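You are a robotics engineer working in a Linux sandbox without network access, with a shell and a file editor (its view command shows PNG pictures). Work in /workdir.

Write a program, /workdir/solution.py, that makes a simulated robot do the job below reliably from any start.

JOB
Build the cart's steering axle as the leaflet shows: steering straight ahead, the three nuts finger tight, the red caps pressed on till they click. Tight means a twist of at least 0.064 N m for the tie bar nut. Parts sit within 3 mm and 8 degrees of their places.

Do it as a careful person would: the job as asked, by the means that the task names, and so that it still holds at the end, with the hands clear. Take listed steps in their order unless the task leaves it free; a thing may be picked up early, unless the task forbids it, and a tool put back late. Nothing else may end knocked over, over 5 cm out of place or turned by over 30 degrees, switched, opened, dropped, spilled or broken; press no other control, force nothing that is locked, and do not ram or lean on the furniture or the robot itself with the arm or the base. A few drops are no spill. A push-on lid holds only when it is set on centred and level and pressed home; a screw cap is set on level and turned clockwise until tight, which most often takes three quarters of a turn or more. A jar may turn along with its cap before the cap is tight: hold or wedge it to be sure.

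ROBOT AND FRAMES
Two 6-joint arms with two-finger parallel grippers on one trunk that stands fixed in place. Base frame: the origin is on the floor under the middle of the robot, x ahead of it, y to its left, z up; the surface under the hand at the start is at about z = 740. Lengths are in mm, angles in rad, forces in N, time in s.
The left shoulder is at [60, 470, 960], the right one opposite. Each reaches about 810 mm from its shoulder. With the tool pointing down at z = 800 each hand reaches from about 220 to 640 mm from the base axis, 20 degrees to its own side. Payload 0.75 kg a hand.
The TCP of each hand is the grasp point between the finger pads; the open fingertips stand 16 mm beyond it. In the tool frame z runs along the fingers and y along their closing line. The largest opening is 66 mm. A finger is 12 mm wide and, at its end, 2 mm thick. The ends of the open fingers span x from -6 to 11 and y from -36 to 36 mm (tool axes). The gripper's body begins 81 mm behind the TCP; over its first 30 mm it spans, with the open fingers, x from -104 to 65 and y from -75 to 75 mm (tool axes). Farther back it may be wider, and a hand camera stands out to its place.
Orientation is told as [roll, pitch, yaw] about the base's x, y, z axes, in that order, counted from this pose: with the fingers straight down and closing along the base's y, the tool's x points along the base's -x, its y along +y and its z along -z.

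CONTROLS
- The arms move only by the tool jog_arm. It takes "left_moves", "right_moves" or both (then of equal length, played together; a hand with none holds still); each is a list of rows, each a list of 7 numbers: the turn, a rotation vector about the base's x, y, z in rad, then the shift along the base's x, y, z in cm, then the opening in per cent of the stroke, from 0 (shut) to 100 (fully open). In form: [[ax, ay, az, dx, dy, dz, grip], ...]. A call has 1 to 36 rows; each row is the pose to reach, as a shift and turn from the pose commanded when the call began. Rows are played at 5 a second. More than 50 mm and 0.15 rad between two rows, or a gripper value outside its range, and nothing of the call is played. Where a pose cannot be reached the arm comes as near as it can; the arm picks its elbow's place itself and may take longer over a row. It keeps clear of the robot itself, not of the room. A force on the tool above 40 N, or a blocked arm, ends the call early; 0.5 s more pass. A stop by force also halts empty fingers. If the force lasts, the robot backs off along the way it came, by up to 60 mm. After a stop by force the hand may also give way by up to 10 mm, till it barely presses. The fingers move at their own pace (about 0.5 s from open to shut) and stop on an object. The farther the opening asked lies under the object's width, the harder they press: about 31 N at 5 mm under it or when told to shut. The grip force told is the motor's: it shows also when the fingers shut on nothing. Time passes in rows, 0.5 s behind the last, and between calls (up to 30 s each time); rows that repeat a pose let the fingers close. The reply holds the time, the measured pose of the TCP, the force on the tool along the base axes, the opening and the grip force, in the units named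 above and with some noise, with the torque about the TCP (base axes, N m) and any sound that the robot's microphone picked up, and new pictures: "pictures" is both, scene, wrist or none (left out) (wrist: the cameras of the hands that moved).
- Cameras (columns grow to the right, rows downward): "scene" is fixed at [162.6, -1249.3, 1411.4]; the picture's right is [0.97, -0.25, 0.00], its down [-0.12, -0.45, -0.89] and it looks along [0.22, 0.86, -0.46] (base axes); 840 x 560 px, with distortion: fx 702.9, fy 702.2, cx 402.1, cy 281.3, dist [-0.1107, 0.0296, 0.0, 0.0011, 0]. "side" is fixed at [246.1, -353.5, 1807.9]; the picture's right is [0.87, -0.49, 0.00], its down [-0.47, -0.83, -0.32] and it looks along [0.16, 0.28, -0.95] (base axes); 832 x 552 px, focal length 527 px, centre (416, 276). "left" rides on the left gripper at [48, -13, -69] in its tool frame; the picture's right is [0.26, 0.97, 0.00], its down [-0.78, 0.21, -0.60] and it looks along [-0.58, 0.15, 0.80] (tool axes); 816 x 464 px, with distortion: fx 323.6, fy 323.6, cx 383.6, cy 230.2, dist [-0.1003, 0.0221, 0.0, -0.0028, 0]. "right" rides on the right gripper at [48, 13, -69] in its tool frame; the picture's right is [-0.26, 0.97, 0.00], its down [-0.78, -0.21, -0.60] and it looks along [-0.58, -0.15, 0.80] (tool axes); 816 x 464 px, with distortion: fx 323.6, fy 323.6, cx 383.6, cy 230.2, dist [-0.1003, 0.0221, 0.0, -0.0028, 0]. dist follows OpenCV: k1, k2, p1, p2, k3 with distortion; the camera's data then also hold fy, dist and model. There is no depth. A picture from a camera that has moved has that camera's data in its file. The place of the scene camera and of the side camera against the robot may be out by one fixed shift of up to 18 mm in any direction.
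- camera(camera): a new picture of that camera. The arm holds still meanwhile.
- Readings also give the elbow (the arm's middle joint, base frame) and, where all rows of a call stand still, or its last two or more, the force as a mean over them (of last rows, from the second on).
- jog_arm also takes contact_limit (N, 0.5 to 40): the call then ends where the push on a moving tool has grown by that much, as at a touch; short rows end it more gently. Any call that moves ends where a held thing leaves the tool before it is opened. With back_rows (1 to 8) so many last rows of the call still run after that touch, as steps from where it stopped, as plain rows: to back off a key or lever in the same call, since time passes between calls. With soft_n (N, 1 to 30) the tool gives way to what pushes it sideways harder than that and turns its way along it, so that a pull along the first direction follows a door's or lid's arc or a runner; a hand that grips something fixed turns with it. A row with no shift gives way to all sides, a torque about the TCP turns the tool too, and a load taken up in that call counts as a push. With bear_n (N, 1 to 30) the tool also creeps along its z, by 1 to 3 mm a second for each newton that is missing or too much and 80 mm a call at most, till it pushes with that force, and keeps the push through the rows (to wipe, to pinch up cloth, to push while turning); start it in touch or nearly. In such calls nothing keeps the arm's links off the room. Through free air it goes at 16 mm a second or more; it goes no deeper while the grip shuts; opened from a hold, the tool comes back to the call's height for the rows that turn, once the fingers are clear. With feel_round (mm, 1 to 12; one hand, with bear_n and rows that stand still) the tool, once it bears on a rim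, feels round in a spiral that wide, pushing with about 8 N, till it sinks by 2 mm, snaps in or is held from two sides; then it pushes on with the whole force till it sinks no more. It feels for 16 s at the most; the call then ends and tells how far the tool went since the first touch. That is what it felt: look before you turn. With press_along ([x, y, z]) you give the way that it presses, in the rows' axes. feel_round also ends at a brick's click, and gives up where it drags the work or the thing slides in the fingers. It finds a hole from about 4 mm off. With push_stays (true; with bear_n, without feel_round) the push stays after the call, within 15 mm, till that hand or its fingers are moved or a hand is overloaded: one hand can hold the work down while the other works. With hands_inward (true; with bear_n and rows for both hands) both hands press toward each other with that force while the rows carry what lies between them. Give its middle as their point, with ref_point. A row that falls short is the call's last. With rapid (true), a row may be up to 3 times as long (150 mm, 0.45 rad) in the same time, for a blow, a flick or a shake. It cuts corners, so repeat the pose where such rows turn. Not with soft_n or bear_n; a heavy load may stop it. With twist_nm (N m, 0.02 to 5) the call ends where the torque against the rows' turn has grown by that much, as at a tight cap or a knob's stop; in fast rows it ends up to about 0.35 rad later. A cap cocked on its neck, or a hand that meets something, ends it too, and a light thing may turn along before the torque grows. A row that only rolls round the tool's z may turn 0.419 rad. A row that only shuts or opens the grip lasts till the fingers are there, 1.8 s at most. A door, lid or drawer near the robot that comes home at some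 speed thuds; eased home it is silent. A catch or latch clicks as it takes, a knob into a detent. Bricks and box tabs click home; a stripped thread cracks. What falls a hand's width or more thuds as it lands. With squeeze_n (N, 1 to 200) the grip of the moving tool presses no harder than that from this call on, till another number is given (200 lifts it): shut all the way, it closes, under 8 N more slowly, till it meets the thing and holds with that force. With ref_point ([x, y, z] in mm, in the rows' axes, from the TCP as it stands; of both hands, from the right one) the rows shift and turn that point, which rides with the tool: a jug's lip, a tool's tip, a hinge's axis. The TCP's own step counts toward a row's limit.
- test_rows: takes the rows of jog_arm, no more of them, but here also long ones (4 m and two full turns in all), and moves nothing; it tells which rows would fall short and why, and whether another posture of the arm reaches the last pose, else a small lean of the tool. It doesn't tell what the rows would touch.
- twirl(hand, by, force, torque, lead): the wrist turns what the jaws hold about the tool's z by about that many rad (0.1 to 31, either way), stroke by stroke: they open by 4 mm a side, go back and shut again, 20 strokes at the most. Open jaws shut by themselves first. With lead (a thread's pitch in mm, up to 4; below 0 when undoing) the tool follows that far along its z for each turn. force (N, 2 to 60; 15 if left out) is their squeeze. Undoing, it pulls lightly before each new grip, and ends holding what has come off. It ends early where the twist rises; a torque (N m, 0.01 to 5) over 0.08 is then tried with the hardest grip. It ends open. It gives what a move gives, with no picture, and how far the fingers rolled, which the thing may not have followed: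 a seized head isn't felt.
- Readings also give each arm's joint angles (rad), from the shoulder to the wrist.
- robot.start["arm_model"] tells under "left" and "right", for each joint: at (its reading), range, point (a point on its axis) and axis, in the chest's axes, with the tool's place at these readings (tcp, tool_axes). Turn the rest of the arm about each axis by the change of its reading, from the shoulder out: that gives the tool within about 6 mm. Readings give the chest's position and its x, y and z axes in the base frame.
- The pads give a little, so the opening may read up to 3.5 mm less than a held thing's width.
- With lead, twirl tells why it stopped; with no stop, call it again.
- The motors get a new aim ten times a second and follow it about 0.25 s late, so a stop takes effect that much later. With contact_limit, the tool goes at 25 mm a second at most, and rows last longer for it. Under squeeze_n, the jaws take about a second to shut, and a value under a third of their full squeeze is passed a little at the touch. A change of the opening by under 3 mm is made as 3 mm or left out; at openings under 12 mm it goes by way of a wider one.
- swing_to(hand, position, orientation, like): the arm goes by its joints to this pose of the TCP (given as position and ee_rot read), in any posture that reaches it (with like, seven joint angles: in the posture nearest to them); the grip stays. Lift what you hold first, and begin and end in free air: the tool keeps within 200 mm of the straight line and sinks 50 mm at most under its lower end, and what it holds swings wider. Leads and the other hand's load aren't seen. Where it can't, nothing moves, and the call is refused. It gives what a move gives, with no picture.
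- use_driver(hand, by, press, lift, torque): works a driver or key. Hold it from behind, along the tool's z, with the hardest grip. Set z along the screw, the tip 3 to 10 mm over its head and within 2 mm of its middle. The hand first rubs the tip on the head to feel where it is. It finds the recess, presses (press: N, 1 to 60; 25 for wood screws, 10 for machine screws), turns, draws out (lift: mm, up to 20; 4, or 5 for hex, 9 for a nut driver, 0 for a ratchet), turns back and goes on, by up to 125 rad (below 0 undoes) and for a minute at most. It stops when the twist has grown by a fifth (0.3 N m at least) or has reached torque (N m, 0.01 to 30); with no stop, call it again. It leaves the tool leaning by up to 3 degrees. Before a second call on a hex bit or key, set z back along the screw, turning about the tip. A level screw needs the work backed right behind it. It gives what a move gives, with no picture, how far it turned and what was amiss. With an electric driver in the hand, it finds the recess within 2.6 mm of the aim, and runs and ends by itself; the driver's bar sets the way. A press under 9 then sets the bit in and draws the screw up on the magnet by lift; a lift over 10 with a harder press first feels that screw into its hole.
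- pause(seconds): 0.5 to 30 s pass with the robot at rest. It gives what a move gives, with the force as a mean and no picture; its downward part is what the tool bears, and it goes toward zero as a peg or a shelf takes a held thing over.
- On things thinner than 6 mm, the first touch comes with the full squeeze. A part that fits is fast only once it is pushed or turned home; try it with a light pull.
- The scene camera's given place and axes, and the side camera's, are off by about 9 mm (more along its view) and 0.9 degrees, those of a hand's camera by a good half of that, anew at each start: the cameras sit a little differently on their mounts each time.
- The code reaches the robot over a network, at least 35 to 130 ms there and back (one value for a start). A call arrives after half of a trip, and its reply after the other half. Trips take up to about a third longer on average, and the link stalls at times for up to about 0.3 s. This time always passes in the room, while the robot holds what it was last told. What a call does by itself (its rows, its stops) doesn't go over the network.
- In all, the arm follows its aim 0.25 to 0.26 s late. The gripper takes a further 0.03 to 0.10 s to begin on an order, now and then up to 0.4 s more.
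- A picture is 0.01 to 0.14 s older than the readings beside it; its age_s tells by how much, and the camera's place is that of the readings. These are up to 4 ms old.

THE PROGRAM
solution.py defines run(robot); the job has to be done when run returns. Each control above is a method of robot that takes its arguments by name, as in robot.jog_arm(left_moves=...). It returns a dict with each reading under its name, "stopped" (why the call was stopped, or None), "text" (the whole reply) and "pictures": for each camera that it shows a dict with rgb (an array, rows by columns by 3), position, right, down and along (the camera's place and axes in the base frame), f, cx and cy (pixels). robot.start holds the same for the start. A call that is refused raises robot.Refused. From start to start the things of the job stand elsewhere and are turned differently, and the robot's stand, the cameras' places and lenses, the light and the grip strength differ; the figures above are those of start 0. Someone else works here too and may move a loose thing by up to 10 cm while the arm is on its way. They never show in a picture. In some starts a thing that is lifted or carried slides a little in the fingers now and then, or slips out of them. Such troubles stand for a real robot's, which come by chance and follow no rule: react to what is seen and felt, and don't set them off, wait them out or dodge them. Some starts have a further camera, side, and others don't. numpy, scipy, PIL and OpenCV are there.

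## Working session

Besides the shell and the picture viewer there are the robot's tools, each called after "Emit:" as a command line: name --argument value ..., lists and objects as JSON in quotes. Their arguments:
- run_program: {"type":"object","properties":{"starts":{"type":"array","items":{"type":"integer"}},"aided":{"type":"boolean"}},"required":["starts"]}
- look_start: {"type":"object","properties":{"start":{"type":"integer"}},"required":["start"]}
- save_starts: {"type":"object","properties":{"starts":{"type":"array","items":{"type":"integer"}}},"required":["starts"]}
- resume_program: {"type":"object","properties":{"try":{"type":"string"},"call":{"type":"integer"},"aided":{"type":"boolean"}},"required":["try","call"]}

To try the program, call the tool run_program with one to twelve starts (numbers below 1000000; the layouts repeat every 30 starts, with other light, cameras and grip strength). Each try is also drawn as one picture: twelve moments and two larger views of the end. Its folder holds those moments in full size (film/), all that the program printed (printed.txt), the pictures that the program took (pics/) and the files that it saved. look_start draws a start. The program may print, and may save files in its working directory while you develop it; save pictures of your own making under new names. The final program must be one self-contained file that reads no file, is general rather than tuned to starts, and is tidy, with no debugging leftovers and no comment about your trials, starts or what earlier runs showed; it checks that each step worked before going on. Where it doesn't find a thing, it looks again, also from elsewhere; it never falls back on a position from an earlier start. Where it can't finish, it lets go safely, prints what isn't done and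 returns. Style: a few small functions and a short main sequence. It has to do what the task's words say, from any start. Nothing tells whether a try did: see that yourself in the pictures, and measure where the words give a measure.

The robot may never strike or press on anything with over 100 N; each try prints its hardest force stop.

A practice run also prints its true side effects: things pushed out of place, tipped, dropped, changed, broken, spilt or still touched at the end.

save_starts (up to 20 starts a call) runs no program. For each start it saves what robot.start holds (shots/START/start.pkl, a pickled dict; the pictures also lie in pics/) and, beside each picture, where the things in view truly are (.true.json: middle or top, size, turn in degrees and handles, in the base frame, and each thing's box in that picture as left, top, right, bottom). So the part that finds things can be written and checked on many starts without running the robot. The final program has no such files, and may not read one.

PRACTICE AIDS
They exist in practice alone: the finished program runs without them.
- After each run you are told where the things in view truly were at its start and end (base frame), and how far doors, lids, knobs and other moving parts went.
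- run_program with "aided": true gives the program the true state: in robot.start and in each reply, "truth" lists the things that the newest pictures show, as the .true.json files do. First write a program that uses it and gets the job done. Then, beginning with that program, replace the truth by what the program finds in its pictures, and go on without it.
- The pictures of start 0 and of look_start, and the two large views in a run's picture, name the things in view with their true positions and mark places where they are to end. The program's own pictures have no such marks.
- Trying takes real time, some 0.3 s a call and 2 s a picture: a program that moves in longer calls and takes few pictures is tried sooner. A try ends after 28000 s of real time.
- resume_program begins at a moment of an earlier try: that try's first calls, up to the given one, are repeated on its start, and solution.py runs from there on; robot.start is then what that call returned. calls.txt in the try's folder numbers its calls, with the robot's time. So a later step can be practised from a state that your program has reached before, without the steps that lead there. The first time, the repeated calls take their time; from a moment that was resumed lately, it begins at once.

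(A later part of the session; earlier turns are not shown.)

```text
truly, at the end (base frame, mm): left steering knuckle middle [467.0, 118.0, 800.0], turned -90.0 degrees; right steering knuckle middle [466.0, -217.0, 800.0], turned -90.0 degrees; steering yoke middle [426.0, -50.0, 801.0], turned -89.0 degrees; steering tie bar middle [508.0, -49.0, 801.0], turned -90.0 degrees; thrust collar middle [429.0, 91.0, 781.0], turned -14.0 degrees; link spacer middle [508.0, -191.0, 794.0], turned 160.0 degrees; tie bar washer middle [508.0, -189.0, 804.0], turned -79.0 degrees; thrust collar middle [428.0, -190.0, 781.0], turned 114.0 degrees; link spacer middle [509.0, 90.0, 794.0], turned -64.0 degrees; tie bar washer middle [509.0, 91.0, 804.0], turned -39.0 degrees; thrust collar middle [429.0, -50.0, 781.0], turned 11.0 degrees; tie bar washer middle [508.0, -48.0, 804.0], turned -54.0 degrees; drawbar pin middle [351.0, -51.0, 784.0], turned -120.0 degrees; tie bar nut middle [509.0, 91.0, 809.0], turned 14.0 degrees; kingpin cap middle [428.0, -50.0, 825.0], turned 57.0 degrees; tie bar nut middle [508.0, -190.0, 809.0], turned -60.0 degrees
rise 30 [0.7, 1.4, 1.2]
[904 1909s] down 0 [ 0.14 -1.36  9.34  0.01 -0.1  -0.12] [1.5, 1.2, 0.9]
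[905 1910s] down 0 [ 0.25 -0.19  2.65  0.14  0.15 -0.31] [-2.3, -2.5, 5.1]
[906 1911s] down 0 [ 0.71  0.67  2.34  0.23 -0.16 -0.14] [-0.9, -1.2, 5.1]
[909 1916s] track yoke 0.55 [ 0.69 -0.11  0.49] -2.2
[909 1916s] seat drawbar pin 0.84 0.92 [ 0.57 -0.47  3.8 ]
[909 1916s] MARK set_steering
[910 1918s] track yoke 0.6 [0.12 0.75 0.05] -2.2
[914 1924s] at grasp [ 0.07 -0.43 -0.46 -0.   -0.05 -0.07]
[915 1926s] gripped [ 0.17 -0.73 -0.96 -0.   -0.05 -0.07] 21.6 of 22.0
[916 1927s] track right knuckle 0.45 [-0.19 -0.06  0.11] 0.3
[916 1927s] steer 0.9 [-4.6, -2.7, 1.8] 21.6
[917 1928s] track right knuckle 0.46 [-0.09  0.23  0.25] 0.8
[917 1928s] steer 1.7 [-4.8, -3.1, 1.5] 21.6
[921 1934s] track right knuckle 0.52 [0.05 0.39 0.55] 0.9
[923 1940s] track left knuckle 0.6 [0.74 0.46 0.36] 0.4
[925 1948s] track yoke 0.59 [ 0.3  -0.12  0.53] 0.8
[926 1950s] track right knuckle 0.59 [-0.24 -0.13  0.39] 1.5
[930 1956s] at grasp [ 0.71  0.79  1.36  0.31 -0.32  0.15]
[931 1958s] gripped [ 0.82  0.29  0.87  0.42 -0.26  0.26] 21.6 of 22.0
[932 1959s] track right knuckle 0.36 [ 0.24 -0.51  0.1 ] 3.0
[932 1959s] steer 0.0 [1.1, 0.1, -0.2] 21.6
[933 1960s] track right knuckle 0.41 [-0.15  0.16  0.21] 1.0
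[933 1960s] steer -3.0 [4.1, 3.0, 0.3] 21.6
[934 1962s] track right knuckle 0.43 [-0.12  0.06  0.39] 0.6
[934 1962s] steer -3.9 [3.8, 2.7, -2.8] 21.6
[939 1973s] track left knuckle 0.58 [0.41 0.23 0.04] 1.6
[944 1982s] at grasp [-0.83  0.36 -1.06  0.07 -0.15 -0.1 ]
[945 1984s] gripped [-0.84 -0.14 -1.27 -0.05 -0.09 -0.21] 21.6 of 22.0
[946 1985s] track right knuckle 0.41 [-0.22  0.08  0.25] -0.1
[946 1985s] steer -0.6 [4.6, 2.1, -0.6] 21.6
[950 1992s] track yoke 0.59 [-0.19  0.07  0.38] 1.6
[954 1997s] at grasp [-0.04  0.27 -1.27  0.    0.04 -0.3 ]
[955 1999s] gripped [-0.15 -0.22 -1.48 -0.12  0.15 -0.3 ] 21.6 of 22.0
[956 2000s] track right knuckle 0.39 [-0.19  0.09  0.18] -0.1
[956 2000s] steer -1.1 [4.0, 2.3, 0.3] 21.6
[957 2002s] track right knuckle 0.4 [-0.12 -0.01  0.34] -0.9
[957 2002s] steer -2.2 [3.5, 2.4, 1.0] 21.6
[961 2007s] track right knuckle 0.48 [-0.17  0.38  0.48] -0.4
[963 2014s] track left knuckle 0.59 [0.52 0.46 0.3 ] 0.3
[965 2021s] track yoke 0.61 [-0.14 -0.26  0.19] 1.1
[966 2023s] track right knuckle 0.57 [-0.15 -0.14  0.15] 0.0
[968 2030s] track left knuckle 0.59 [0.44 0.19 0.25] 0.5
The steering axle is built.
[970 2034s] MARK end
real s 3764 cpu s 292

start 40: the program ran to its end; ended at 2392 s after 866 calls; force stops 0; side effects: none; picture: runs/028_start40/film.png
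truly, at the start (base frame, mm): left steering knuckle middle [577.0, 204.0, 768.0], turned 15.0 degrees; right steering knuckle middle [522.0, -346.0, 768.0], turned -90.0 degrees; steering yoke middle [560.0, -432.0, 768.0], turned -90.0 degrees; steering tie bar middle [581.0, -50.0, 768.0], turned -90.0 degrees; thrust collar middle [504.0, -56.0, 756.0], turned -178.0 degrees; link spacer middle [298.0, 214.0, 757.0], turned 140.0 degrees; tie bar washer middle [385.0, -282.0, 762.0], turned -90.0 degrees; thrust collar middle [332.0, -53.0, 756.0], turned 21.0 degrees; link spacer middle [412.0, 258.0, 757.0], turned -146.0 degrees; tie bar washer middle [385.0, -334.0, 762.0], turned -90.0 degrees; thrust collar middle [349.0, 391.0, 744.0], turned 42.0 degrees; link spacer middle [312.0, 296.0, 757.0], turned -68.0 degrees; tie bar washer middle [385.0, -386.0, 762.0], turned -90.0 degrees; drawbar pin middle [278.0, -41.0, 762.0], turned 41.0 degrees; tie bar nut middle [551.0, -489.0, 744.0], turned -92.0 degrees; kingpin cap middle [527.0, 103.0, 759.0], turned -161.0 degrees
truly, at the end (base frame, mm): left steering knuckle middle [469.0, 66.0, 800.0], turned -156.0 degrees; right steering knuckle middle [419.0, -236.0, 800.0], turned -157.0 degrees; steering yoke middle [428.0, -48.0, 801.0], turned -157.0 degrees; steering tie bar middle [513.0, -109.0, 754.0], turned -90.0 degrees; thrust collar middle [429.0, -50.0, 781.0], turned 154.0 degrees; link spacer middle [460.0, -124.0, 795.0], turned -34.0 degrees; tie bar washer middle [385.0, -282.0, 762.0], turned -90.0 degrees; thrust collar middle [429.0, -190.0, 781.0], turned 5.0 degrees; link spacer middle [460.0, -263.0, 794.0], turned 68.0 degrees; tie bar washer middle [385.0, -334.0, 762.0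], turned -90.0 degrees; thrust collar middle [428.0, 90.0, 781.0], turned 49.0 degrees; link spacer middle [460.0, 17.0, 794.0], turned 162.0 degrees; tie bar washer middle [385.0, -386.0, 762.0], turned -90.0 degrees; drawbar pin middle [278.0, -41.0, 762.0], turned 41.0 degrees; tie bar nut middle [551.0, -489.0, 744.0], turned -92.0 degrees; kingpin cap middle [428.0, 90.0, 825.0], turned -179.0 degrees
301.  181.  -10.] -0.05 0
[828 2208s] identify tie bar [240. 172.] [254. 184. 254.] 0.0 0
[828 2208s] identify tie bar [-180.  418.] [-297.  363.  -10.] -0.21 0
[830 2223s] identify tie bar [84. 70.] [ 86. -15.   2.] 0.23 0
[830 2223s] identify tie bar [-186.  202.] [-236.  211.  -10.] 0.0 0
[830 2223s] identify tie bar [240. 172.] [263. 161. 251.] 0.0 0
[830 2223s] identify tie bar [  84. -116.] [ 86. -61.   2.] 0.45 0
[833 2238s] examine tie bar 0.69 [ 85.22 -59.71   2.19] moved [ -0.44 -44.73   0.01] tilt 0
[835 2248s] examine tie bar 0.6 [ 85.69 -60.89   1.89] moved [ 0.47 -1.18 -0.3 ] tilt 0
Trying again, as no hand can take the tie bar.
[835 2248s] MARK set_steering
[836 2252s] track yoke 0.54 [ 0.68 -0.57  0.35] -66.8
[837 2254s] track right knuckle 0.53 [ 0.47 -0.53  0.41] -66.9
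[839 2260s] track left knuckle 0.49 [ 0.4  -0.04 -0.06] -67.0
[839 2260s] MARK tie bar
[842 2270s] identify tie bar [  84. -146.] [ 85. -60.   3.] 0.7 0
[842 2270s] identify tie bar [ 84. -68.] [ 85. -60.   3.] 0.7 0
[845 2284s] identify tie bar [153.  -0.] [140.  -7.   4.] -0.62 0
[845 2284s] identify tie bar [ 84. -62.] [ 85. -60.   2.] 0.63 0
[845 2284s] identify tie bar [258.  64.] [277. 101. 200.] 0.0 0
[847 2296s] identify tie bar [153.  -0.] [140.  -7.   4.] -0.62 0
[847 2296s] identify tie bar [ 84. -68.] [ 85. -60.   2.] 0.64 0
[847 2296s] identify tie bar [258.  64.] [277. 101. 200.] 0.0 0
[849 2308s] identify tie bar [153.  -0.] [150.   1.  77.] -0.62 0
[849 2308s] identify tie bar [ 84. -98.] [ 85. -60.   3.] 0.6 0
[851 2318s] identify tie bar [  84. -128.] [ 86. -58.   2.] 0.41 0
[853 2327s] identify tie bar [ 84. -68.] [ 86. -60.   2.] 0.55 0
[853 2327s] identify tie bar [  84. -146.] [ 86. -60.   2.] 0.53 0
[855 2338s] identify tie bar [153.  -0.] [163.   7.  68.] -0.59 0
[855 2338s] identify tie bar [ 84. -56.] [ 86. -60.   2.] 0.6 0
[857 2350s] identify tie bar [153.  -0.] [139.   7.   2.] -0.34 0
[857 2350s] identify tie bar [ 84. -56.] [ 85. -60.   2.] 0.66 0
[861 2366s] identify tie bar [153.  -0.] [139.   7.   2.] -0.34 0
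[861 2366s] identify tie bar [ 84. -74.] [ 85. -59.   2.] 0.58 0
[861 2366s] identify tie bar [84. 22.] [ 85. -29.   2.] 0.6 0
[864 2385s] examine tie bar 0.71 [ 85.37 -59.84   1.6 ] moved [ -0.02 -30.37  -0.39] tilt 0
Trying again, as no hand can take the tie bar.
Stopped, as no hand can take the tie bar. Not done: the tie bar, the washers, the nuts, the drawbar pin, steering straight ahead.
[866 2392s] MARK end
real s 3087 cpu s 531

start 42: the program ran to its end; ended at 1999 s after 948 calls; force stops 0; side effects: none; picture: runs/028_start42/film.png
truly, at the start (base frame, mm): left steering knuckle middle [536.0, 283.0, 768.0], turned -31.0 degrees; right steering knuckle middle [493.0, -272.0, 768.0], turned -23.0 degrees; steering yoke middle [436.0, -454.0, 762.0], turned 71.0 degrees; steering tie bar middle [581.0, 0.0, 768.0], turned -90.0 degrees; thrust collar middle [530.0, 189.0, 756.0], turned 30.0 degrees; link spacer middle [331.0, 298.0, 757.0], turned 12.0 degrees; tie bar washer middle [385.0, -232.0, 762.0], turned -90.0 degrees; thrust collar middle [505.0, 37.0, 756.0], turned 157.0 degrees; link spacer middle [547.0, 110.0, 757.0], turned 65.0 degrees; tie bar washer middle [385.0, -284.0, 762.0], turned -90.0 degrees; thrust collar middle [450.0, 372.0, 756.0], turned -20.0 degrees; link spacer middle [452.0, 418.0, 757.0], turned -74.0 degrees; tie bar washer middle [385.0, -336.0, 762.0], turned -90.0 degrees; drawbar pin middle [279.0, -64.0, 762.0], turned 131.0 degrees; tie bar nut middle [596.0, -445.0, 744.0], turned 102.0 degrees; kingpin cap middle [298.0, 233.0, 759.0], turned -137.0 degrees
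truly, at the end (base frame, mm): left steering knuckle middle [467.0, 168.0, 800.0], turned -90.0 degrees; right steering knuckle middle [467.0, -168.0, 800.0], turned -91.0 degrees; steering yoke middle [427.0, 0.0, 801.0], turned -90.0 degrees; steering tie bar middle [509.0, 0.0, 801.0], turned -90.0 degrees; thrust collar middle [428.0, 0.0, 781.0], turned -16.0 degrees; link spacer middle [509.0, 1.0, 794.0], turned -20.0 degrees; tie bar washer middle [509.0, 0.0, 804.0], turned -78.0 degrees; thrust collar middle [429.0, 140.0, 781.0], turned -42.0 degrees; link spacer middle [508.0, 140.0, 794.0], turned 46.0 degrees; tie bar washer middle [509.0, 140.0, 804.0], turned -30.0 degrees; thrust collar middle [429.0, -140.0, 781.0], turned -87.0 degrees; tie bar washer middle [509.0, -140.0, 804.0], turned -127.0 degrees; drawbar pin middle [352.0, 0.0, 784.0], turned 125.0 degrees; tie bar nut middle [509.0, -141.0, 809.0], turned -158.0 degrees; kingpin cap middle [429.0, 0.0, 825.0], turned -150.0 degrees; tie bar nut middle [509.0, 0.0, 809.0], turned -175.0 degrees
t 0
[892 1898s] at grasp [-1.61 -0.84 -2.42 -0.31  0.22  0.16]
[894 1901s] gripped [ 0.08  1.74 -0.01  0.12  0.23  0.27] 18.4 of 20.0
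[895 1903s] in hand 0.79 18.4 [ 0.37 -0.25 -0.83] [-0.16  0.62 -0.01]
[897 1906s] in hand 0.84 18.4 [-0.54 -0.35 -0.23] [-0.03 -0.61 -0.03]
[897 1906s] track yoke 0.6 [ 0.65 -0.28  0.14] -0.6
[898 1908s] lined up [0. 0.] [-0.6   0.05 32.11 -0.26  0.31 -0.06]
[899 1909s] threading [ 1.15  0.76 22.28  0.11  0.04  0.3 ] rise 30 [-0.3, 1.1, 2.4]
[900 1910s] down 0 [ 1.38  0.43  7.56  0.16 -0.11  0.32] [-0.1, 0.5, 0.5]
[901 1911s] down 0 [ 1.74  2.08  1.83  0.56 -0.33  0.27] [0.8, 2.4, 7.9]
[904 1917s] track yoke 0.54 [ 0.58 -0.09  0.2 ] -2.7
[904 1917s] seat drawbar pin 0.89 0.92 [ 0.6  -0.44  3.55]
[904 1917s] MARK set_steering
[905 1919s] track yoke 0.55 [0.18 0.5  0.18] -2.4
[909 1927s] at grasp [ 0.2  -1.27 -1.15 -0.04 -0.46  0.17]
[910 1929s] gripped [-0.01 -0.98 -1.86  0.08 -0.24 -0.28] 21.4 of 22.0
[911 1930s] track right knuckle 0.39 [0.1  0.41 0.36] -1.7
[911 1930s] steer 0.8 [-2.6, -1.2, 0.4] 21.4
[912 1931s] track right knuckle 0.38 [0.33 0.46 0.14] -0.5
[912 1931s] steer 3.2 [-3.9, -2.6, 3.4] 21.4
[913 1933s] track right knuckle 0.34 [ 0.55  0.3  -0.06] -0.4
[913 1933s] steer 4.5 [-3.6, -3.1, 3.0] 21.4
[914 1934s] track right knuckle 0.37 [ 0.56  0.37 -0.04] -0.0
[914 1934s] steer 5.6 [-6.2, -6.5, 3.3] 21.4
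[915 1936s] track right knuckle 0.4 [ 0.58  0.39 -0.14] 0.3
[915 1936s] steer 6.5 [-6.7, -6.1, 3.4] 21.4
[916 1937s] track right knuckle 0.39 [0.44 0.4  0.25] 1.2
[916 1937s] steer 7.4 [-7.1, -7.1, 4.8] 21.4
[920 1945s] track right knuckle 0.5 [-0.02  0.06  0.26] 1.7
[924 1950s] at grasp [-0.29  0.82 -1.17 -0.18  0.15 -0.43]
[925 1952s] gripped [ 0.01  0.63 -1.56 -0.29  0.04 -0.48] 21.4 of 22.0
[926 1953s] track right knuckle 0.35 [0.62 0.4  0.16] 1.0
[926 1953s] steer 0.0 [1.0, 1.3, -1.6] 21.4
[927 1954s] track right knuckle 0.36 [0.35 0.14 0.36] 0.3
[927 1954s] steer -1.0 [3.9, 3.7, 1.1] 21.4
[932 1965s] track left knuckle 0.55 [1.57 0.02 0.17] 1.2
[937 1976s] at grasp [-0.62  0.64 -0.06  0.06 -0.07  0.02]
[938 1977s] gripped [-0.61  0.34 -0.96  0.06 -0.07  0.02] 21.4 of 22.0
[939 1978s] track right knuckle 0.35 [0.31 0.29 0.08] -1.5
[939 1978s] steer -0.8 [4.3, 3.3, -1.1] 21.4
[943 1985s] track yoke 0.59 [0.5  0.05 0.01] 0.3
[944 1988s] track right knuckle 0.5 [-0.01 -0.31 -0.19] -0.1
[946 1994s] track left knuckle 0.56 [1.64 0.55 0.19] 0.7
The steering axle is built.
[948 1998s] MARK end
real s 3784 cpu s 277

start 44: the program ran to its end; ended at 1979 s after 943 calls; force stops 0; side effects: none; picture: runs/028_start44/film.png
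truly, at the start (base frame, mm): left steering knuckle middle [580.0, 283.0, 768.0], turned -83.0 degrees; right steering knuckle middle [537.0, -354.0, 768.0], turned -54.0 degrees; steering yoke middle [453.0, -525.0, 756.0], turned -85.0 degrees; steering tie bar middle [581.0, -50.0, 768.0], turned -90.0 degrees; thrust collar middle [402.0, 156.0, 756.0], turned -113.0 degrees; link spacer middle [507.0, -34.0, 757.0], turned 58.0 degrees; tie bar washer middle [385.0, -282.0, 762.0], turned -90.0 degrees; thrust collar middle [337.0, 230.0, 756.0], turned 170.0 degrees; link spacer middle [532.0, 8.0, 757.0], turned 86.0 degrees; tie bar washer middle [385.0, -334.0, 762.0], turned -90.0 degrees; thrust collar middle [326.0, 338.0, 756.0], turned -14.0 degrees; link spacer middle [450.0, 294.0, 757.0], turned 178.0 degrees; tie bar washer middle [385.0, -386.0, 762.0], turned -90.0 degrees; drawbar pin middle [283.0, -152.0, 762.0], turned 35.0 degrees; tie bar nut middle [427.0, -300.0, 756.0], turned 115.0 degrees; kingpin cap middle [594.0, 176.0, 759.0], turned 104.0 degrees
truly, at the end (base frame, mm): left steering knuckle middle [467.0, 118.0, 800.0], turned -91.0 degrees; right steering knuckle middle [467.0, -217.0, 800.0], turned -90.0 degrees; steering yoke middle [426.0, -49.0, 801.0], turned -91.0 degrees; steering tie bar middle [509.0, -50.0, 801.0], turned -90.0 degrees; link spacer middle [509.0, -50.0, 794.0], turned -65.0 degrees; tie bar washer middle [509.0, -50.0, 804.0], turned -68.0 degrees; thrust collar middle [429.0, -190.0, 781.0], turned 123.0 degrees; link spacer middle [508.0, 89.0, 794.0], turned 23.0 degrees; tie bar washer middle [509.0, 90.0, 804.0], turned -51.0 degrees; thrust collar middle [428.0, 91.0, 781.0], turned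 -5.0 degrees; link spacer middle [509.0, -189.0, 794.0], turned 103.0 degrees; tie bar washer middle [508.0, -189.0, 804.0], turned -72.0 degrees; drawbar pin middle [351.0, -48.0, 784.0], turned 42.0 degrees; tie bar nut middle [509.0, -51.0, 809.0], turned 179.0 degrees; kingpin cap middle [428.0, -49.0, 825.0], turned 71.0 degrees; tie bar nut middle [508.0, 89.0, 809.0], turned -48.0 degrees
-45.9 [3.0, 4.7, -2.0] 32.6
[889 1863s] track yoke 0.63 [0.62 0.65 0.39] -28.4
[889 1863s] steer -28.7 [3.8, 5.3, -4.5] 32.6
[890 1865s] track yoke 0.61 [0.5  0.68 0.71] -11.3
[890 1865s] steer -11.5 [6.2, 7.3, -1.1] 32.6
[891 1866s] track yoke 0.66 [0.33 0.23 0.98] -2.7
[891 1866s] steer -2.0 [1.5, 1.9, 1.3] 32.6
[892 1868s] track yoke 0.66 [0.58 0.16 0.94] -0.7
[892 1868s] steer 0.7 [1.8, 2.7, 4.2] 32.6
[896 1874s] track right knuckle 0.5 [0.42 0.58 0.47] -1.5
[898 1881s] track left knuckle 0.53 [ 0.58  0.12 -0.71] -1.3
[900 1888s] track yoke 0.69 [0.75 0.04 0.39] -0.2
[901 1891s] track right knuckle 0.58 [0.61 0.49 0.29] -1.2
[903 1897s] track left knuckle 0.54 [ 0.47 -0.02 -1.  ] -1.1
[903 1897s] MARK drawbar pin
[906 1910s] examine drawbar pin 0.95 [-144.82 -101.98    9.88] moved [ 0.21 -0.02 -0.07] tilt 0
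[906 1910s] plan right 0.3 True [-78.     0.21   6.7 ] tilt 0
[909 1914s] at grasp [ 0.18  0.21 -0.61 -0.06  0.09 -0.21]
[910 1916s] gripped [-0.31  1.   -0.62  0.08 -0.01 -0.21] 18.4 of 20.0
[911 1917s] in hand 0.71 18.4 [ 0.16 -0.48 -0.96] [-0.11  1.06 -0.02]
[913 1920s] in hand 0.77 18.4 [ 0.31 -0.13  0.53] [-0.05 -0.58 -0.02]
[913 1920s] track yoke 0.61 [0.26 0.48 0.09] -0.8
[915 1923s] lined up [0. 0.] [-0.25  0.49 32.18 -0.03 -0.27  0.12]
[916 1924s] threading [ 0.01 -0.85 22.64  0.03  0.29 -0.15] rise 30 [-0.5, -1.2, 0.2]
[917 1925s] down 0 [ 0.45  0.2   7.21 -0.13  0.25 -0.27] [-0.1, -0.4, 0.7]
[918 1926s] down 0 [ 0.52  2.07  1.78  0.21  0.05 -0.33] [0.0, -1.8, 6.3]
[921 1931s] track yoke 0.6 [0.45 0.48 0.52] -2.9
[921 1931s] seat drawbar pin 0.81 0.84 [ 0.57 -0.17  3.48]
[921 1931s] MARK set_steering
[922 1933s] track yoke 0.68 [0.16 0.69 0.17] -2.6
[926 1939s] at grasp [-0.59 -0.97 -1.25  0.06  0.43  0.05]
[927 1941s] gripped [-0.8  -0.67 -1.76  0.17  0.37  0.05] 21.4 of 22.0
[928 1942s] track right knuckle 0.41 [0.24 0.64 0.1 ] -1.8
[928 1942s] steer 0.0 [-2.5, -1.8, 2.7] 21.4
[929 1944s] track right knuckle 0.41 [ 0.56  0.86 -0.17] -0.6
[929 1944s] steer 1.8 [-8.1, -5.3, 5.7] 21.4
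[930 1945s] track right knuckle 0.43 [0.23 0.96 0.02] -0.1
[930 1945s] steer 2.7 [-0.2, -0.4, -0.2] 21.4
[934 1952s] track right knuckle 0.51 [0.66 0.57 0.33] 0.4
[936 1958s] track left knuckle 0.54 [ 0.61  0.11 -0.69] -0.2
[938 1966s] track yoke 0.67 [0.62 0.16 0.43] -0.5
[939 1968s] track right knuckle 0.55 [0.71 0.6  0.24] 0.6
[941 1974s] track left knuckle 0.54 [ 0.81  0.27 -0.59] -0.4
The steering axle is built.
[943 1979s] MARK end
real s 3636 cpu s 286

start 47: the program ran to its end; ended at 1938 s after 925 calls; force stops 0; side effects: none; picture: runs/028_start47/film.png
truly, at the start (base frame, mm): left steering knuckle middle [529.0, 248.0, 768.0], turned -22.0 degrees; right steering knuckle middle [549.0, -310.0, 768.0], turned 175.0 degrees; steering yoke middle [433.0, -517.0, 763.0], turned -123.0 degrees; steering tie bar middle [581.0, -50.0, 768.0], turned -90.0 degrees; thrust collar middle [609.0, 121.0, 756.0], turned -161.0 degrees; link spacer middle [363.0, 288.0, 757.0], turned 166.0 degrees; tie bar washer middle [385.0, -282.0, 762.0], turned -90.0 degrees; thrust collar middle [511.0, 108.0, 756.0], turned -146.0 degrees; link spacer middle [468.0, 147.0, 757.0], turned -38.0 degrees; tie bar washer middle [385.0, -334.0, 762.0], turned -90.0 degrees; thrust collar middle [438.0, 305.0, 756.0], turned 158.0 degrees; link spacer middle [524.0, 350.0, 757.0], turned 45.0 degrees; tie bar washer middle [385.0, -386.0, 762.0], turned -90.0 degrees; drawbar pin middle [286.0, -274.0, 762.0], turned 130.0 degrees; tie bar nut middle [426.0, -317.0, 756.0], turned -120.0 degrees; kingpin cap middle [296.0, 174.0, 759.0], turned -30.0 degrees
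truly, at the end (base frame, mm): left steering knuckle middle [467.0, 117.0, 800.0], turned -91.0 degrees; right steering knuckle middle [467.0, -218.0, 800.0], turned -91.0 degrees; steering yoke middle [426.0, -50.0, 801.0], turned -90.0 degrees; steering tie bar middle [508.0, -51.0, 801.0], turned -90.0 degrees; thrust collar middle [428.0, 90.0, 781.0], turned -156.0 degrees; link spacer middle [508.0, -51.0, 794.0], turned 105.0 degrees; tie bar washer middle [508.0, -191.0, 804.0], turned -165.0 degrees; thrust collar middle [428.0, -50.0, 781.0], turned 172.0 degrees; link spacer middle [508.0, 89.0, 794.0], turned -56.0 degrees; tie bar washer middle [508.0, 88.0, 804.0], turned -161.0 degrees; thrust collar middle [428.0, -190.0, 781.0], turned 90.0 degrees; link spacer middle [508.0, -191.0, 794.0], turned -35.0 degrees; tie bar washer middle [508.0, -51.0, 804.0], turned -175.0 degrees; drawbar pin middle [350.0, -50.0, 784.0], turned 151.0 degrees; tie bar nut middle [508.0, -191.0, 809.0], turned -52.0 degrees; kingpin cap middle [428.0, -50.0, 825.0], turned 124.0 degrees
rm stopped in row 4 (right hand): the torque grew by the amount asked; the commanded pose is now the measured one []
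[876 1828s] stroke True 0.2 False 12.3 [-0.5, -0.9, 4.3] [-0.03, 0.1, 0.02] [('ar nut', [456.0, -265.0, 809.0], -122.0, 1)]
[878 1832s] track right knuckle 0.44 [ 0.15  0.11 -0.19] -69.9
[878 1832s] MARK set_steering
[879 1835s] track yoke 0.72 [ 0.15 -0.11  0.14] -69.2
[884 1847s] at grasp [-0.31 -0.13 -2.84 -0.29  0.29 -0.05]
[886 1850s] gripped [-0.61 -0.84  0.46 -0.41  0.6   0.45] 32.9 of 32.0
[887 1851s] track yoke 0.55 [-0.51 -0.16  0.24] -52.7
[887 1851s] steer -52.0 [2.9, 2.7, 1.9] 32.8
[888 1853s] track yoke 0.55 [ 0.19 -0.36  0.17] -35.7
[888 1853s] steer -34.8 [3.0, 2.5, 1.2] 32.8
[889 1855s] track yoke 0.64 [-0.07 -0.51  0.04] -18.5
[889 1855s] steer -17.6 [3.8, 4.6, 0.9] 32.8
[890 1857s] track yoke 0.69 [ 0.06 -0.4   0.2 ] -2.3
[890 1857s] steer -0.8 [1.6, 2.8, 2.4] 32.8
[891 1858s] track yoke 0.7 [-0.07 -0.42  0.25] 0.2
[891 1858s] steer 1.5 [2.4, 4.7, 1.3] 32.8
[895 1866s] track right knuckle 0.5 [-0.48  0.08  0.03] -1.0
[897 1872s] track left knuckle 0.56 [ 0.24 -0.34  0.03] -0.8
[899 1880s] track yoke 0.65 [ 0.14 -0.63 -0.19] 0.5
[900 1882s] track right knuckle 0.49 [-0.6   0.01 -0.37] -0.9
[902 1888s] track left knuckle 0.54 [-0.07 -0.64  0.23] -0.8
[902 1888s] MARK drawbar pin
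[905 1900s] examine drawbar pin 0.99 [-142.65 -224.39    9.94] moved [-0.11 -0.45 -0.21] tilt 0
[905 1900s] plan right 0.3 True [-78.    -0.34   6.7 ] tilt 0
[908 1905s] at grasp [-1.39  0.67 -1.09  0.12 -0.04 -0.12]
[909 1906s] gripped [-0.69  1.07 -1.09  0.23 -0.17 -0.06] 18.7 of 20.0
[910 1908s] in hand 0.58 18.7 [ 0.08  0.42 -0.53] [-0.06  1.07  0.01]
[912 1911s] in hand 0.88 18.7 [-0.83  0.33  0.59] [ 0.19  0.28 -0.  ]
[912 1911s] track yoke 0.65 [-0.02 -0.17 -0.08] -0.1
[913 1913s] lined up [0. 0.] [-0.4  -0.43 32.37  0.06  0.39 -0.02]
[914 1914s] threading [-0.21  0.5  24.65  0.31 -0.21 -0.15] rise 30 [0.1, 0.5, 1.2]
[915 1916s] down 0 [-0.09  0.62 12.15  0.31 -0.21 -0.15] [0.2, -0.3, 2.3]
[916 1917s] down 0 [ 0.36  0.86  2.34  0.35 -0.37 -0.16] [-0.4, 1.9, 3.3]
[919 1921s] track yoke 0.62 [ 0.16 -0.25 -0.08] -0.7
[919 1921s] seat drawbar pin 0.87 0.94 [ 0.35 -0.31  2.85]
[919 1921s] MARK set_steering
[920 1924s] track yoke 0.6 [-0.08  0.26 -0.29] -0.6
[921 1926s] track right knuckle 0.53 [-0.46 -0.25  0.59] -0.5
[923 1933s] track left knuckle 0.51 [ 0.1  -0.36  0.14] -0.8
The steering axle is built.
[925 1938s] MARK end
real s 3759 cpu s 236

start 49: the program ran to its end; ended at 3253 s after 1332 calls; force stops 0; side effects: none; picture: runs/028_start49/film.png
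truly, at the start (base frame, mm): left steering knuckle middle [549.0, 244.0, 768.0], turned -21.0 degrees; right steering knuckle middle [486.0, -308.0, 768.0], turned 129.0 degrees; steering yoke middle [447.0, -498.0, 765.0], turned -172.0 degrees; steering tie bar middle [581.0, -50.0, 768.0], turned -90.0 degrees; thrust collar middle [339.0, -54.0, 756.0], turned -32.0 degrees; link spacer middle [353.0, 241.0, 757.0], turned 5.0 degrees; tie bar washer middle [385.0, -282.0, 762.0], turned -90.0 degrees; thrust collar middle [288.0, 118.0, 752.0], turned 78.0 degrees; link spacer middle [584.0, 138.0, 757.0], turned -46.0 degrees; tie bar washer middle [385.0, -334.0, 762.0], turned -90.0 degrees; thrust collar middle [286.0, 359.0, 751.0], turned 35.0 degrees; link spacer middle [383.0, 389.0, 745.0], turned -153.0 degrees; tie bar washer middle [385.0, -386.0, 762.0], turned -90.0 degrees; drawbar pin middle [303.0, -221.0, 774.0], turned -36.0 degrees; tie bar nut middle [326.0, -481.0, 744.0], turned 42.0 degrees; kingpin cap middle [502.0, 127.0, 759.0], turned -65.0 degrees
truly, at the end (base frame, mm): left steering knuckle middle [467.0, 117.0, 800.0], turned -90.0 degrees; right steering knuckle middle [468.0, -217.0, 800.0], turned -89.0 degrees; steering yoke middle [427.0, -50.0, 801.0], turned -90.0 degrees; steering tie bar middle [509.0, -49.0, 801.0], turned -90.0 degrees; thrust collar middle [429.0, -190.0, 781.0], turned -46.0 degrees; link spacer middle [509.0, -189.0, 794.0], turned -81.0 degrees; tie bar washer middle [508.0, 90.0, 804.0], turned -32.0 degrees; thrust collar middle [429.0, -50.0, 781.0], turned -128.0 degrees; link spacer middle [508.0, 90.0, 794.0], turned -178.0 degrees; tie bar washer middle [509.0, -189.0, 804.0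], turned -83.0 degrees; thrust collar middle [428.0, 90.0, 781.0], turned 26.0 degrees; link spacer middle [509.0, -50.0, 794.0], turned 144.0 degrees; tie bar washer middle [509.0, -50.0, 804.0], turned -61.0 degrees; drawbar pin middle [352.0, -50.0, 784.0], turned -23.0 degrees; tie bar nut middle [509.0, 90.0, 809.0], turned -130.0 degrees; kingpin cap middle [429.0, 90.0, 825.0], turned -44.0 degrees
[1271 3134s] steer 1.5 [4.7, 6.5, -0.4] 32.2
[1272 3136s] track yoke 0.7 [-0.07 -0.56  0.33] 0.1
[1272 3136s] steer 3.4 [4.7, 6.1, -2.7] 32.2
[1276 3143s] track right knuckle 0.55 [0.06 0.28 0.98] -1.0
[1278 3149s] track left knuckle 0.64 [ 1.07 -0.36 -0.22] -0.9
[1280 3156s] track yoke 0.69 [0.86 0.53 0.68] 0.2
[1281 3158s] track right knuckle 0.49 [-0.5   0.21  0.68] -0.9
[1283 3165s] track left knuckle 0.65 [ 0.87 -0.36 -0.22] -0.8
[1283 3165s] MARK drawbar pin
[1286 3178s] examine drawbar pin 0.99 [-125.47 -171.3    21.89] moved [ 0.18 -0.13  0.03] tilt 0
[1286 3178s] plan right 0.3 True [-78.    -0.27   6.7 ] tilt 0
[1289 3182s] at grasp [-0.11 -0.71  0.41 -0.02 -0.09  0.  ]
[1290 3184s] gripped [-0.06 -0.8   0.2  -0.15 -0.25 -0.1 ] 18.5 of 20.0
[1291 3186s] in hand 0.6 18.5 [ 0.51  0.16 -0.63] [-0.2  -0.19  0.01]
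[1293 3188s] in hand 0.82 18.5 [ 0.36 -0.2  -0.05] [-0.16 -0.43  0.02]
[1293 3188s] track yoke 0.62 [ 0.93 -0.64  0.2 ] -0.3
[1297 3193s] lined up [0. 0.] [ 1.02  0.44 33.05  0.15 -0.07 -0.1 ]
[1298 3194s] threading [ 2.76  2.95 29.52  0.69 -0.51 -0.14] rise 30 [1.7, 0.5, 6.6]
[1300 3196s] in hand 0.8 18.5 [-0.05 -0.06  0.17] [-0.1   0.07  0.01]
[1300 3196s] track yoke 0.54 [ 0.67 -1.01 -0.07] -1.2
[1304 3200s] lined up [-0.75 -0.5 ] [ 0.12 -1.81 32.16  0.09  0.21 -0.3 ]
[1305 3202s] threading [ 0.85  0.99 25.29  0.37 -0.35  0.07] rise 30 [0.0, 0.2, 1.7]
[1306 3203s] down 0 [ 1.07  1.27 12.28  0.22 -0.16  0.02] [0.7, 0.4, 1.1]
[1307 3204s] down 0 [ 1.17  1.96  2.91  0.45 -0.31 -0.09] [-0.4, 0.8, 3.6]
[1308 3205s] down 0 [ 1.18  1.96  2.61  0.45 -0.31 -0.09] [1.0, 0.5, 3.4]
[1309 3206s] down 1 [ 0.97  1.98  1.62  0.6  -0.39 -0.05] [-0.4, -0.6, 5.7]
[1312 3210s] track yoke 0.55 [ 0.48 -0.67  0.19] -2.8
[1312 3210s] seat drawbar pin 0.97 0.93 [ 0.59 -0.02  2.74]
[1312 3210s] MARK set_steering
[1313 3212s] track yoke 0.65 [ 0.32 -0.69  0.5 ] -1.9
[1317 3219s] at grasp [-0.67  0.08 -0.66 -0.02  0.14  0.08]
[1318 3220s] gripped [ 0.36  0.47 -0.74  0.09  0.12  0.31] 21.4 of 22.0
[1319 3221s] track right knuckle 0.48 [-0.22 -0.13  0.94] 0.6
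[1319 3221s] steer -0.1 [-4.4, -3.5, 2.8] 21.4
[1323 3227s] track right knuckle 0.57 [ 0.05 -0.01  0.07] 0.6
[1325 3233s] track left knuckle 0.64 [ 0.78 -0.74 -0.23] -0.1
[1327 3240s] track yoke 0.7 [0.65 0.09 0.48] 0.2
[1328 3242s] track right knuckle 0.47 [-0.43  0.21  0.83] 0.8
[1330 3249s] track left knuckle 0.63 [ 1.3  -0.33 -0.08] -0.1
The steering axle is built.
[1332 3254s] MARK end
real s 4875 cpu s 551

start 55: the program ran to its end; ended at 2071 s after 1000 calls; force stops 0; side effects: none; picture: runs/028_start55/film.png
truly, at the start (base frame, mm): left steering knuckle middle [604.0, 255.0, 768.0], turned -29.0 degrees; right steering knuckle middle [574.0, -266.0, 768.0], turned -2.0 degrees; steering yoke middle [439.0, -532.0, 756.0], turned 76.0 degrees; steering tie bar middle [581.0, -50.0, 768.0], turned -90.0 degrees; thrust collar middle [440.0, 205.0, 756.0], turned -86.0 degrees; link spacer middle [336.0, 264.0, 757.0], turned -120.0 degrees; tie bar washer middle [385.0, -282.0, 762.0], turned -90.0 degrees; thrust collar middle [338.0, 6.0, 756.0], turned -86.0 degrees; link spacer middle [501.0, 117.0, 757.0], turned -173.0 degrees; tie bar washer middle [385.0, -334.0, 762.0], turned -90.0 degrees; thrust collar middle [278.0, 234.0, 744.0], turned 93.0 degrees; link spacer middle [311.0, 362.0, 757.0], turned -108.0 degrees; tie bar washer middle [385.0, -386.0, 762.0], turned -90.0 degrees; drawbar pin middle [288.0, -256.0, 762.0], turned -78.0 degrees; tie bar nut middle [333.0, -459.0, 756.0], turned 49.0 degrees; kingpin cap middle [294.0, -126.0, 759.0], turned -138.0 degrees
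truly, at the end (base frame, mm): left steering knuckle middle [467.0, 117.0, 800.0], turned -91.0 degrees; right steering knuckle middle [467.0, -218.0, 800.0], turned -90.0 degrees; steering yoke middle [426.0, -50.0, 801.0], turned -90.0 degrees; steering tie bar middle [508.0, -51.0, 801.0], turned -90.0 degrees; thrust collar middle [428.0, -50.0, 781.0], turned 65.0 degrees; link spacer middle [508.0, -190.0, 794.0], turned 166.0 degrees; tie bar washer middle [509.0, -190.0, 803.0], turned -104.0 degrees; thrust collar middle [429.0, -190.0, 781.0], turned -117.0 degrees; link spacer middle [507.0, 89.0, 794.0], turned 60.0 degrees; tie bar washer middle [508.0, 89.0, 804.0], turned -23.0 degrees; thrust collar middle [428.0, 90.0, 781.0], turned 60.0 degrees; link spacer middle [509.0, -51.0, 794.0], turned -121.0 degrees; tie bar washer middle [509.0, -50.0, 804.0], turned -61.0 degrees; drawbar pin middle [351.0, -50.0, 784.0], turned -57.0 degrees; tie bar nut middle [508.0, 88.0, 809.0], turned 82.0 degrees; kingpin cap middle [429.0, -190.0, 825.0], turned -155.0 degrees
[946 1956s] track yoke 0.55 [-0.22 -0.47  0.03] -43.7
[946 1956s] steer -43.2 [3.2, 2.5, -0.4] 32.8
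[947 1958s] track yoke 0.59 [-0.25 -0.49  0.14] -26.8
[947 1958s] steer -26.0 [4.4, 5.7, 0.0] 32.6
[948 1960s] track yoke 0.61 [-0.27 -0.85  0.32] -9.8
[948 1960s] steer -8.8 [4.2, 5.9, 0.9] 32.6
[949 1962s] track yoke 0.61 [-0.26 -0.63  0.16] -1.9
[949 1962s] steer -0.8 [4.3, 5.9, 0.3] 32.6
[950 1963s] track yoke 0.6 [-0.18 -0.5   0.21] -0.3
[950 1963s] steer 1.1 [2.8, 4.6, -0.9] 32.6
[954 1970s] track right knuckle 0.53 [ 0.07 -0.01 -0.3 ] -1.3
[956 1976s] track left knuckle 0.6 [ 0.35 -0.63 -0.29] -0.7
[958 1984s] track yoke 0.68 [ 0.11 -0.36 -0.06] 0.1
[959 1986s] track right knuckle 0.54 [ 0.35 -0.96 -0.3 ] -0.7
[961 1992s] track left knuckle 0.59 [ 0.38 -0.54 -0.11] -0.7
[961 1992s] MARK drawbar pin
[964 2004s] examine drawbar pin 0.97 [-140.65 -206.     10.22] moved [-0.5  -0.02  0.13] tilt 0
[964 2004s] plan right 0.3 True [-77.99   1.07   6.7 ] tilt 0
[967 2008s] at grasp [ 0.55  0.49  0.31 -0.13  0.07  0.25]
[968 2010s] gripped [ 1.36  0.48  0.51 -0.09  0.03  0.08] 18.3 of 20.0
[969 2011s] in hand 0.54 18.3 [-1.12  0.58 -0.51] [-0.08  2.08  0.06]
[971 2014s] in hand 0.85 18.3 [ 0.48  0.68 -0.41] [-0.23  0.32  0.02]
[971 2014s] track yoke 0.51 [ 0.26  0.11 -0.01] -0.3
[972 2016s] lined up [0. 0.] [ 0.64  0.05 32.25  0.1  -0.14 -0.17]
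[973 2017s] threading [ 0.06  0.17 23.52 -0.07  0.02 -0.16] rise 30 [0.0, 0.2, 0.5]
[974 2018s] down 0 [ 0.12  0.32  8.59  0.03 -0.02 -0.14] [0.5, 0.7, 1.6]
[975 2020s] down 0 [ 0.89  1.42  2.27  0.29 -0.16 -0.24] [-0.4, 0.9, 4.5]
[978 2024s] track yoke 0.48 [0.14 0.66 0.13] -1.5
[978 2024s] seat drawbar pin 0.87 0.87 [ 0.72 -0.36  4.43]
[978 2024s] MARK set_steering
[979 2026s] track yoke 0.58 [ 0.02  0.21 -0.22] -1.5
[983 2033s] at grasp [ 0.63  0.18  2.01  0.3  -0.42  0.07]
[985 2035s] gripped [ 0.52 -0.52  0.7   0.19 -0.36 -0.33] 21.6 of 22.0
[986 2036s] track right knuckle 0.36 [-0.07 -0.6  -0.13] -0.4
[986 2036s] steer 0.2 [-3.7, -2.1, -0.6] 21.6
[987 2038s] track right knuckle 0.37 [-0.05 -0.36  0.05] 0.1
[987 2038s] steer 1.0 [-3.5, -1.9, 3.0] 21.6
[991 2044s] track right knuckle 0.53 [ 0.16  0.11 -0.02] -0.3
[993 2050s] track left knuckle 0.57 [ 0.1  -0.55  0.06] -0.6
[995 2057s] track yoke 0.65 [-0.19 -0.57  0.1 ] -0.1
[996 2060s] track right knuckle 0.51 [ 0.3  -0.71  0.14] 1.0
[998 2066s] track left knuckle 0.59 [ 0.52 -0.5  -0.1 ] -0.6
The steering axle is built.
[1000 2071s] MARK end
real s 3820 cpu s 276

start 57: the program ran to its end; ended at 1921 s after 935 calls; force stops 0; side effects: none; picture: runs/028_start57/film.png
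truly, at the start (base frame, mm): left steering knuckle middle [461.0, 179.0, 768.0], turned -74.0 degrees; right steering knuckle middle [533.0, -399.0, 768.0], turned 143.0 degrees; steering yoke middle [455.0, -564.0, 756.0], turned -105.0 degrees; steering tie bar middle [531.0, -100.0, 768.0], turned -90.0 degrees; thrust collar middle [281.0, 225.0, 756.0], turned 150.0 degrees; link spacer middle [453.0, -100.0, 757.0], turned 120.0 degrees; tie bar washer middle [335.0, -332.0, 762.0], turned -90.0 degrees; thrust collar middle [324.0, 97.0, 756.0], turned -165.0 degrees; link spacer middle [472.0, -24.0, 757.0], turned 64.0 degrees; tie bar washer middle [335.0, -384.0, 762.0], turned -90.0 degrees; thrust collar middle [414.0, 264.0, 756.0], turned 108.0 degrees; link spacer middle [304.0, 336.0, 745.0], turned 166.0 degrees; tie bar washer middle [335.0, -436.0, 762.0], turned -90.0 degrees; drawbar pin middle [296.0, -306.0, 774.0], turned 117.0 degrees; tie bar nut middle [403.0, -489.0, 756.0], turned 74.0 degrees; kingpin cap middle [263.0, -81.0, 759.0], turned 53.0 degrees
truly, at the end (base frame, mm): left steering knuckle middle [416.0, 67.0, 800.0], turned -91.0 degrees; right steering knuckle middle [416.0, -267.0, 800.0], turned -90.0 degrees; steering yoke middle [376.0, -100.0, 801.0], turned -91.0 degrees; steering tie bar middle [458.0, -100.0, 801.0], turned -90.0 degrees; thrust collar middle [378.0, -100.0, 781.0], turned -2.0 degrees; link spacer middle [457.0, 38.0, 794.0], turned 130.0 degrees; tie bar washer middle [458.0, 39.0, 804.0], turned -11.0 degrees; thrust collar middle [378.0, -240.0, 781.0], turned -34.0 degrees; link spacer middle [458.0, -240.0, 794.0], turned -163.0 degrees; tie bar washer middle [458.0, -101.0, 804.0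], turned -66.0 degrees; thrust collar middle [377.0, 40.0, 781.0], turned 118.0 degrees; link spacer middle [458.0, -102.0, 794.0], turned 170.0 degrees; tie bar washer middle [458.0, -240.0, 804.0], turned -95.0 degrees; drawbar pin middle [300.0, -99.0, 784.0], turned 145.0 degrees; tie bar nut middle [458.0, 39.0, 809.0], turned 24.0 degrees; kingpin cap middle [378.0, -240.0, 825.0], turned 108.0 degrees
03 -0.85] -0.4
[880 1820s] MARK drawbar pin
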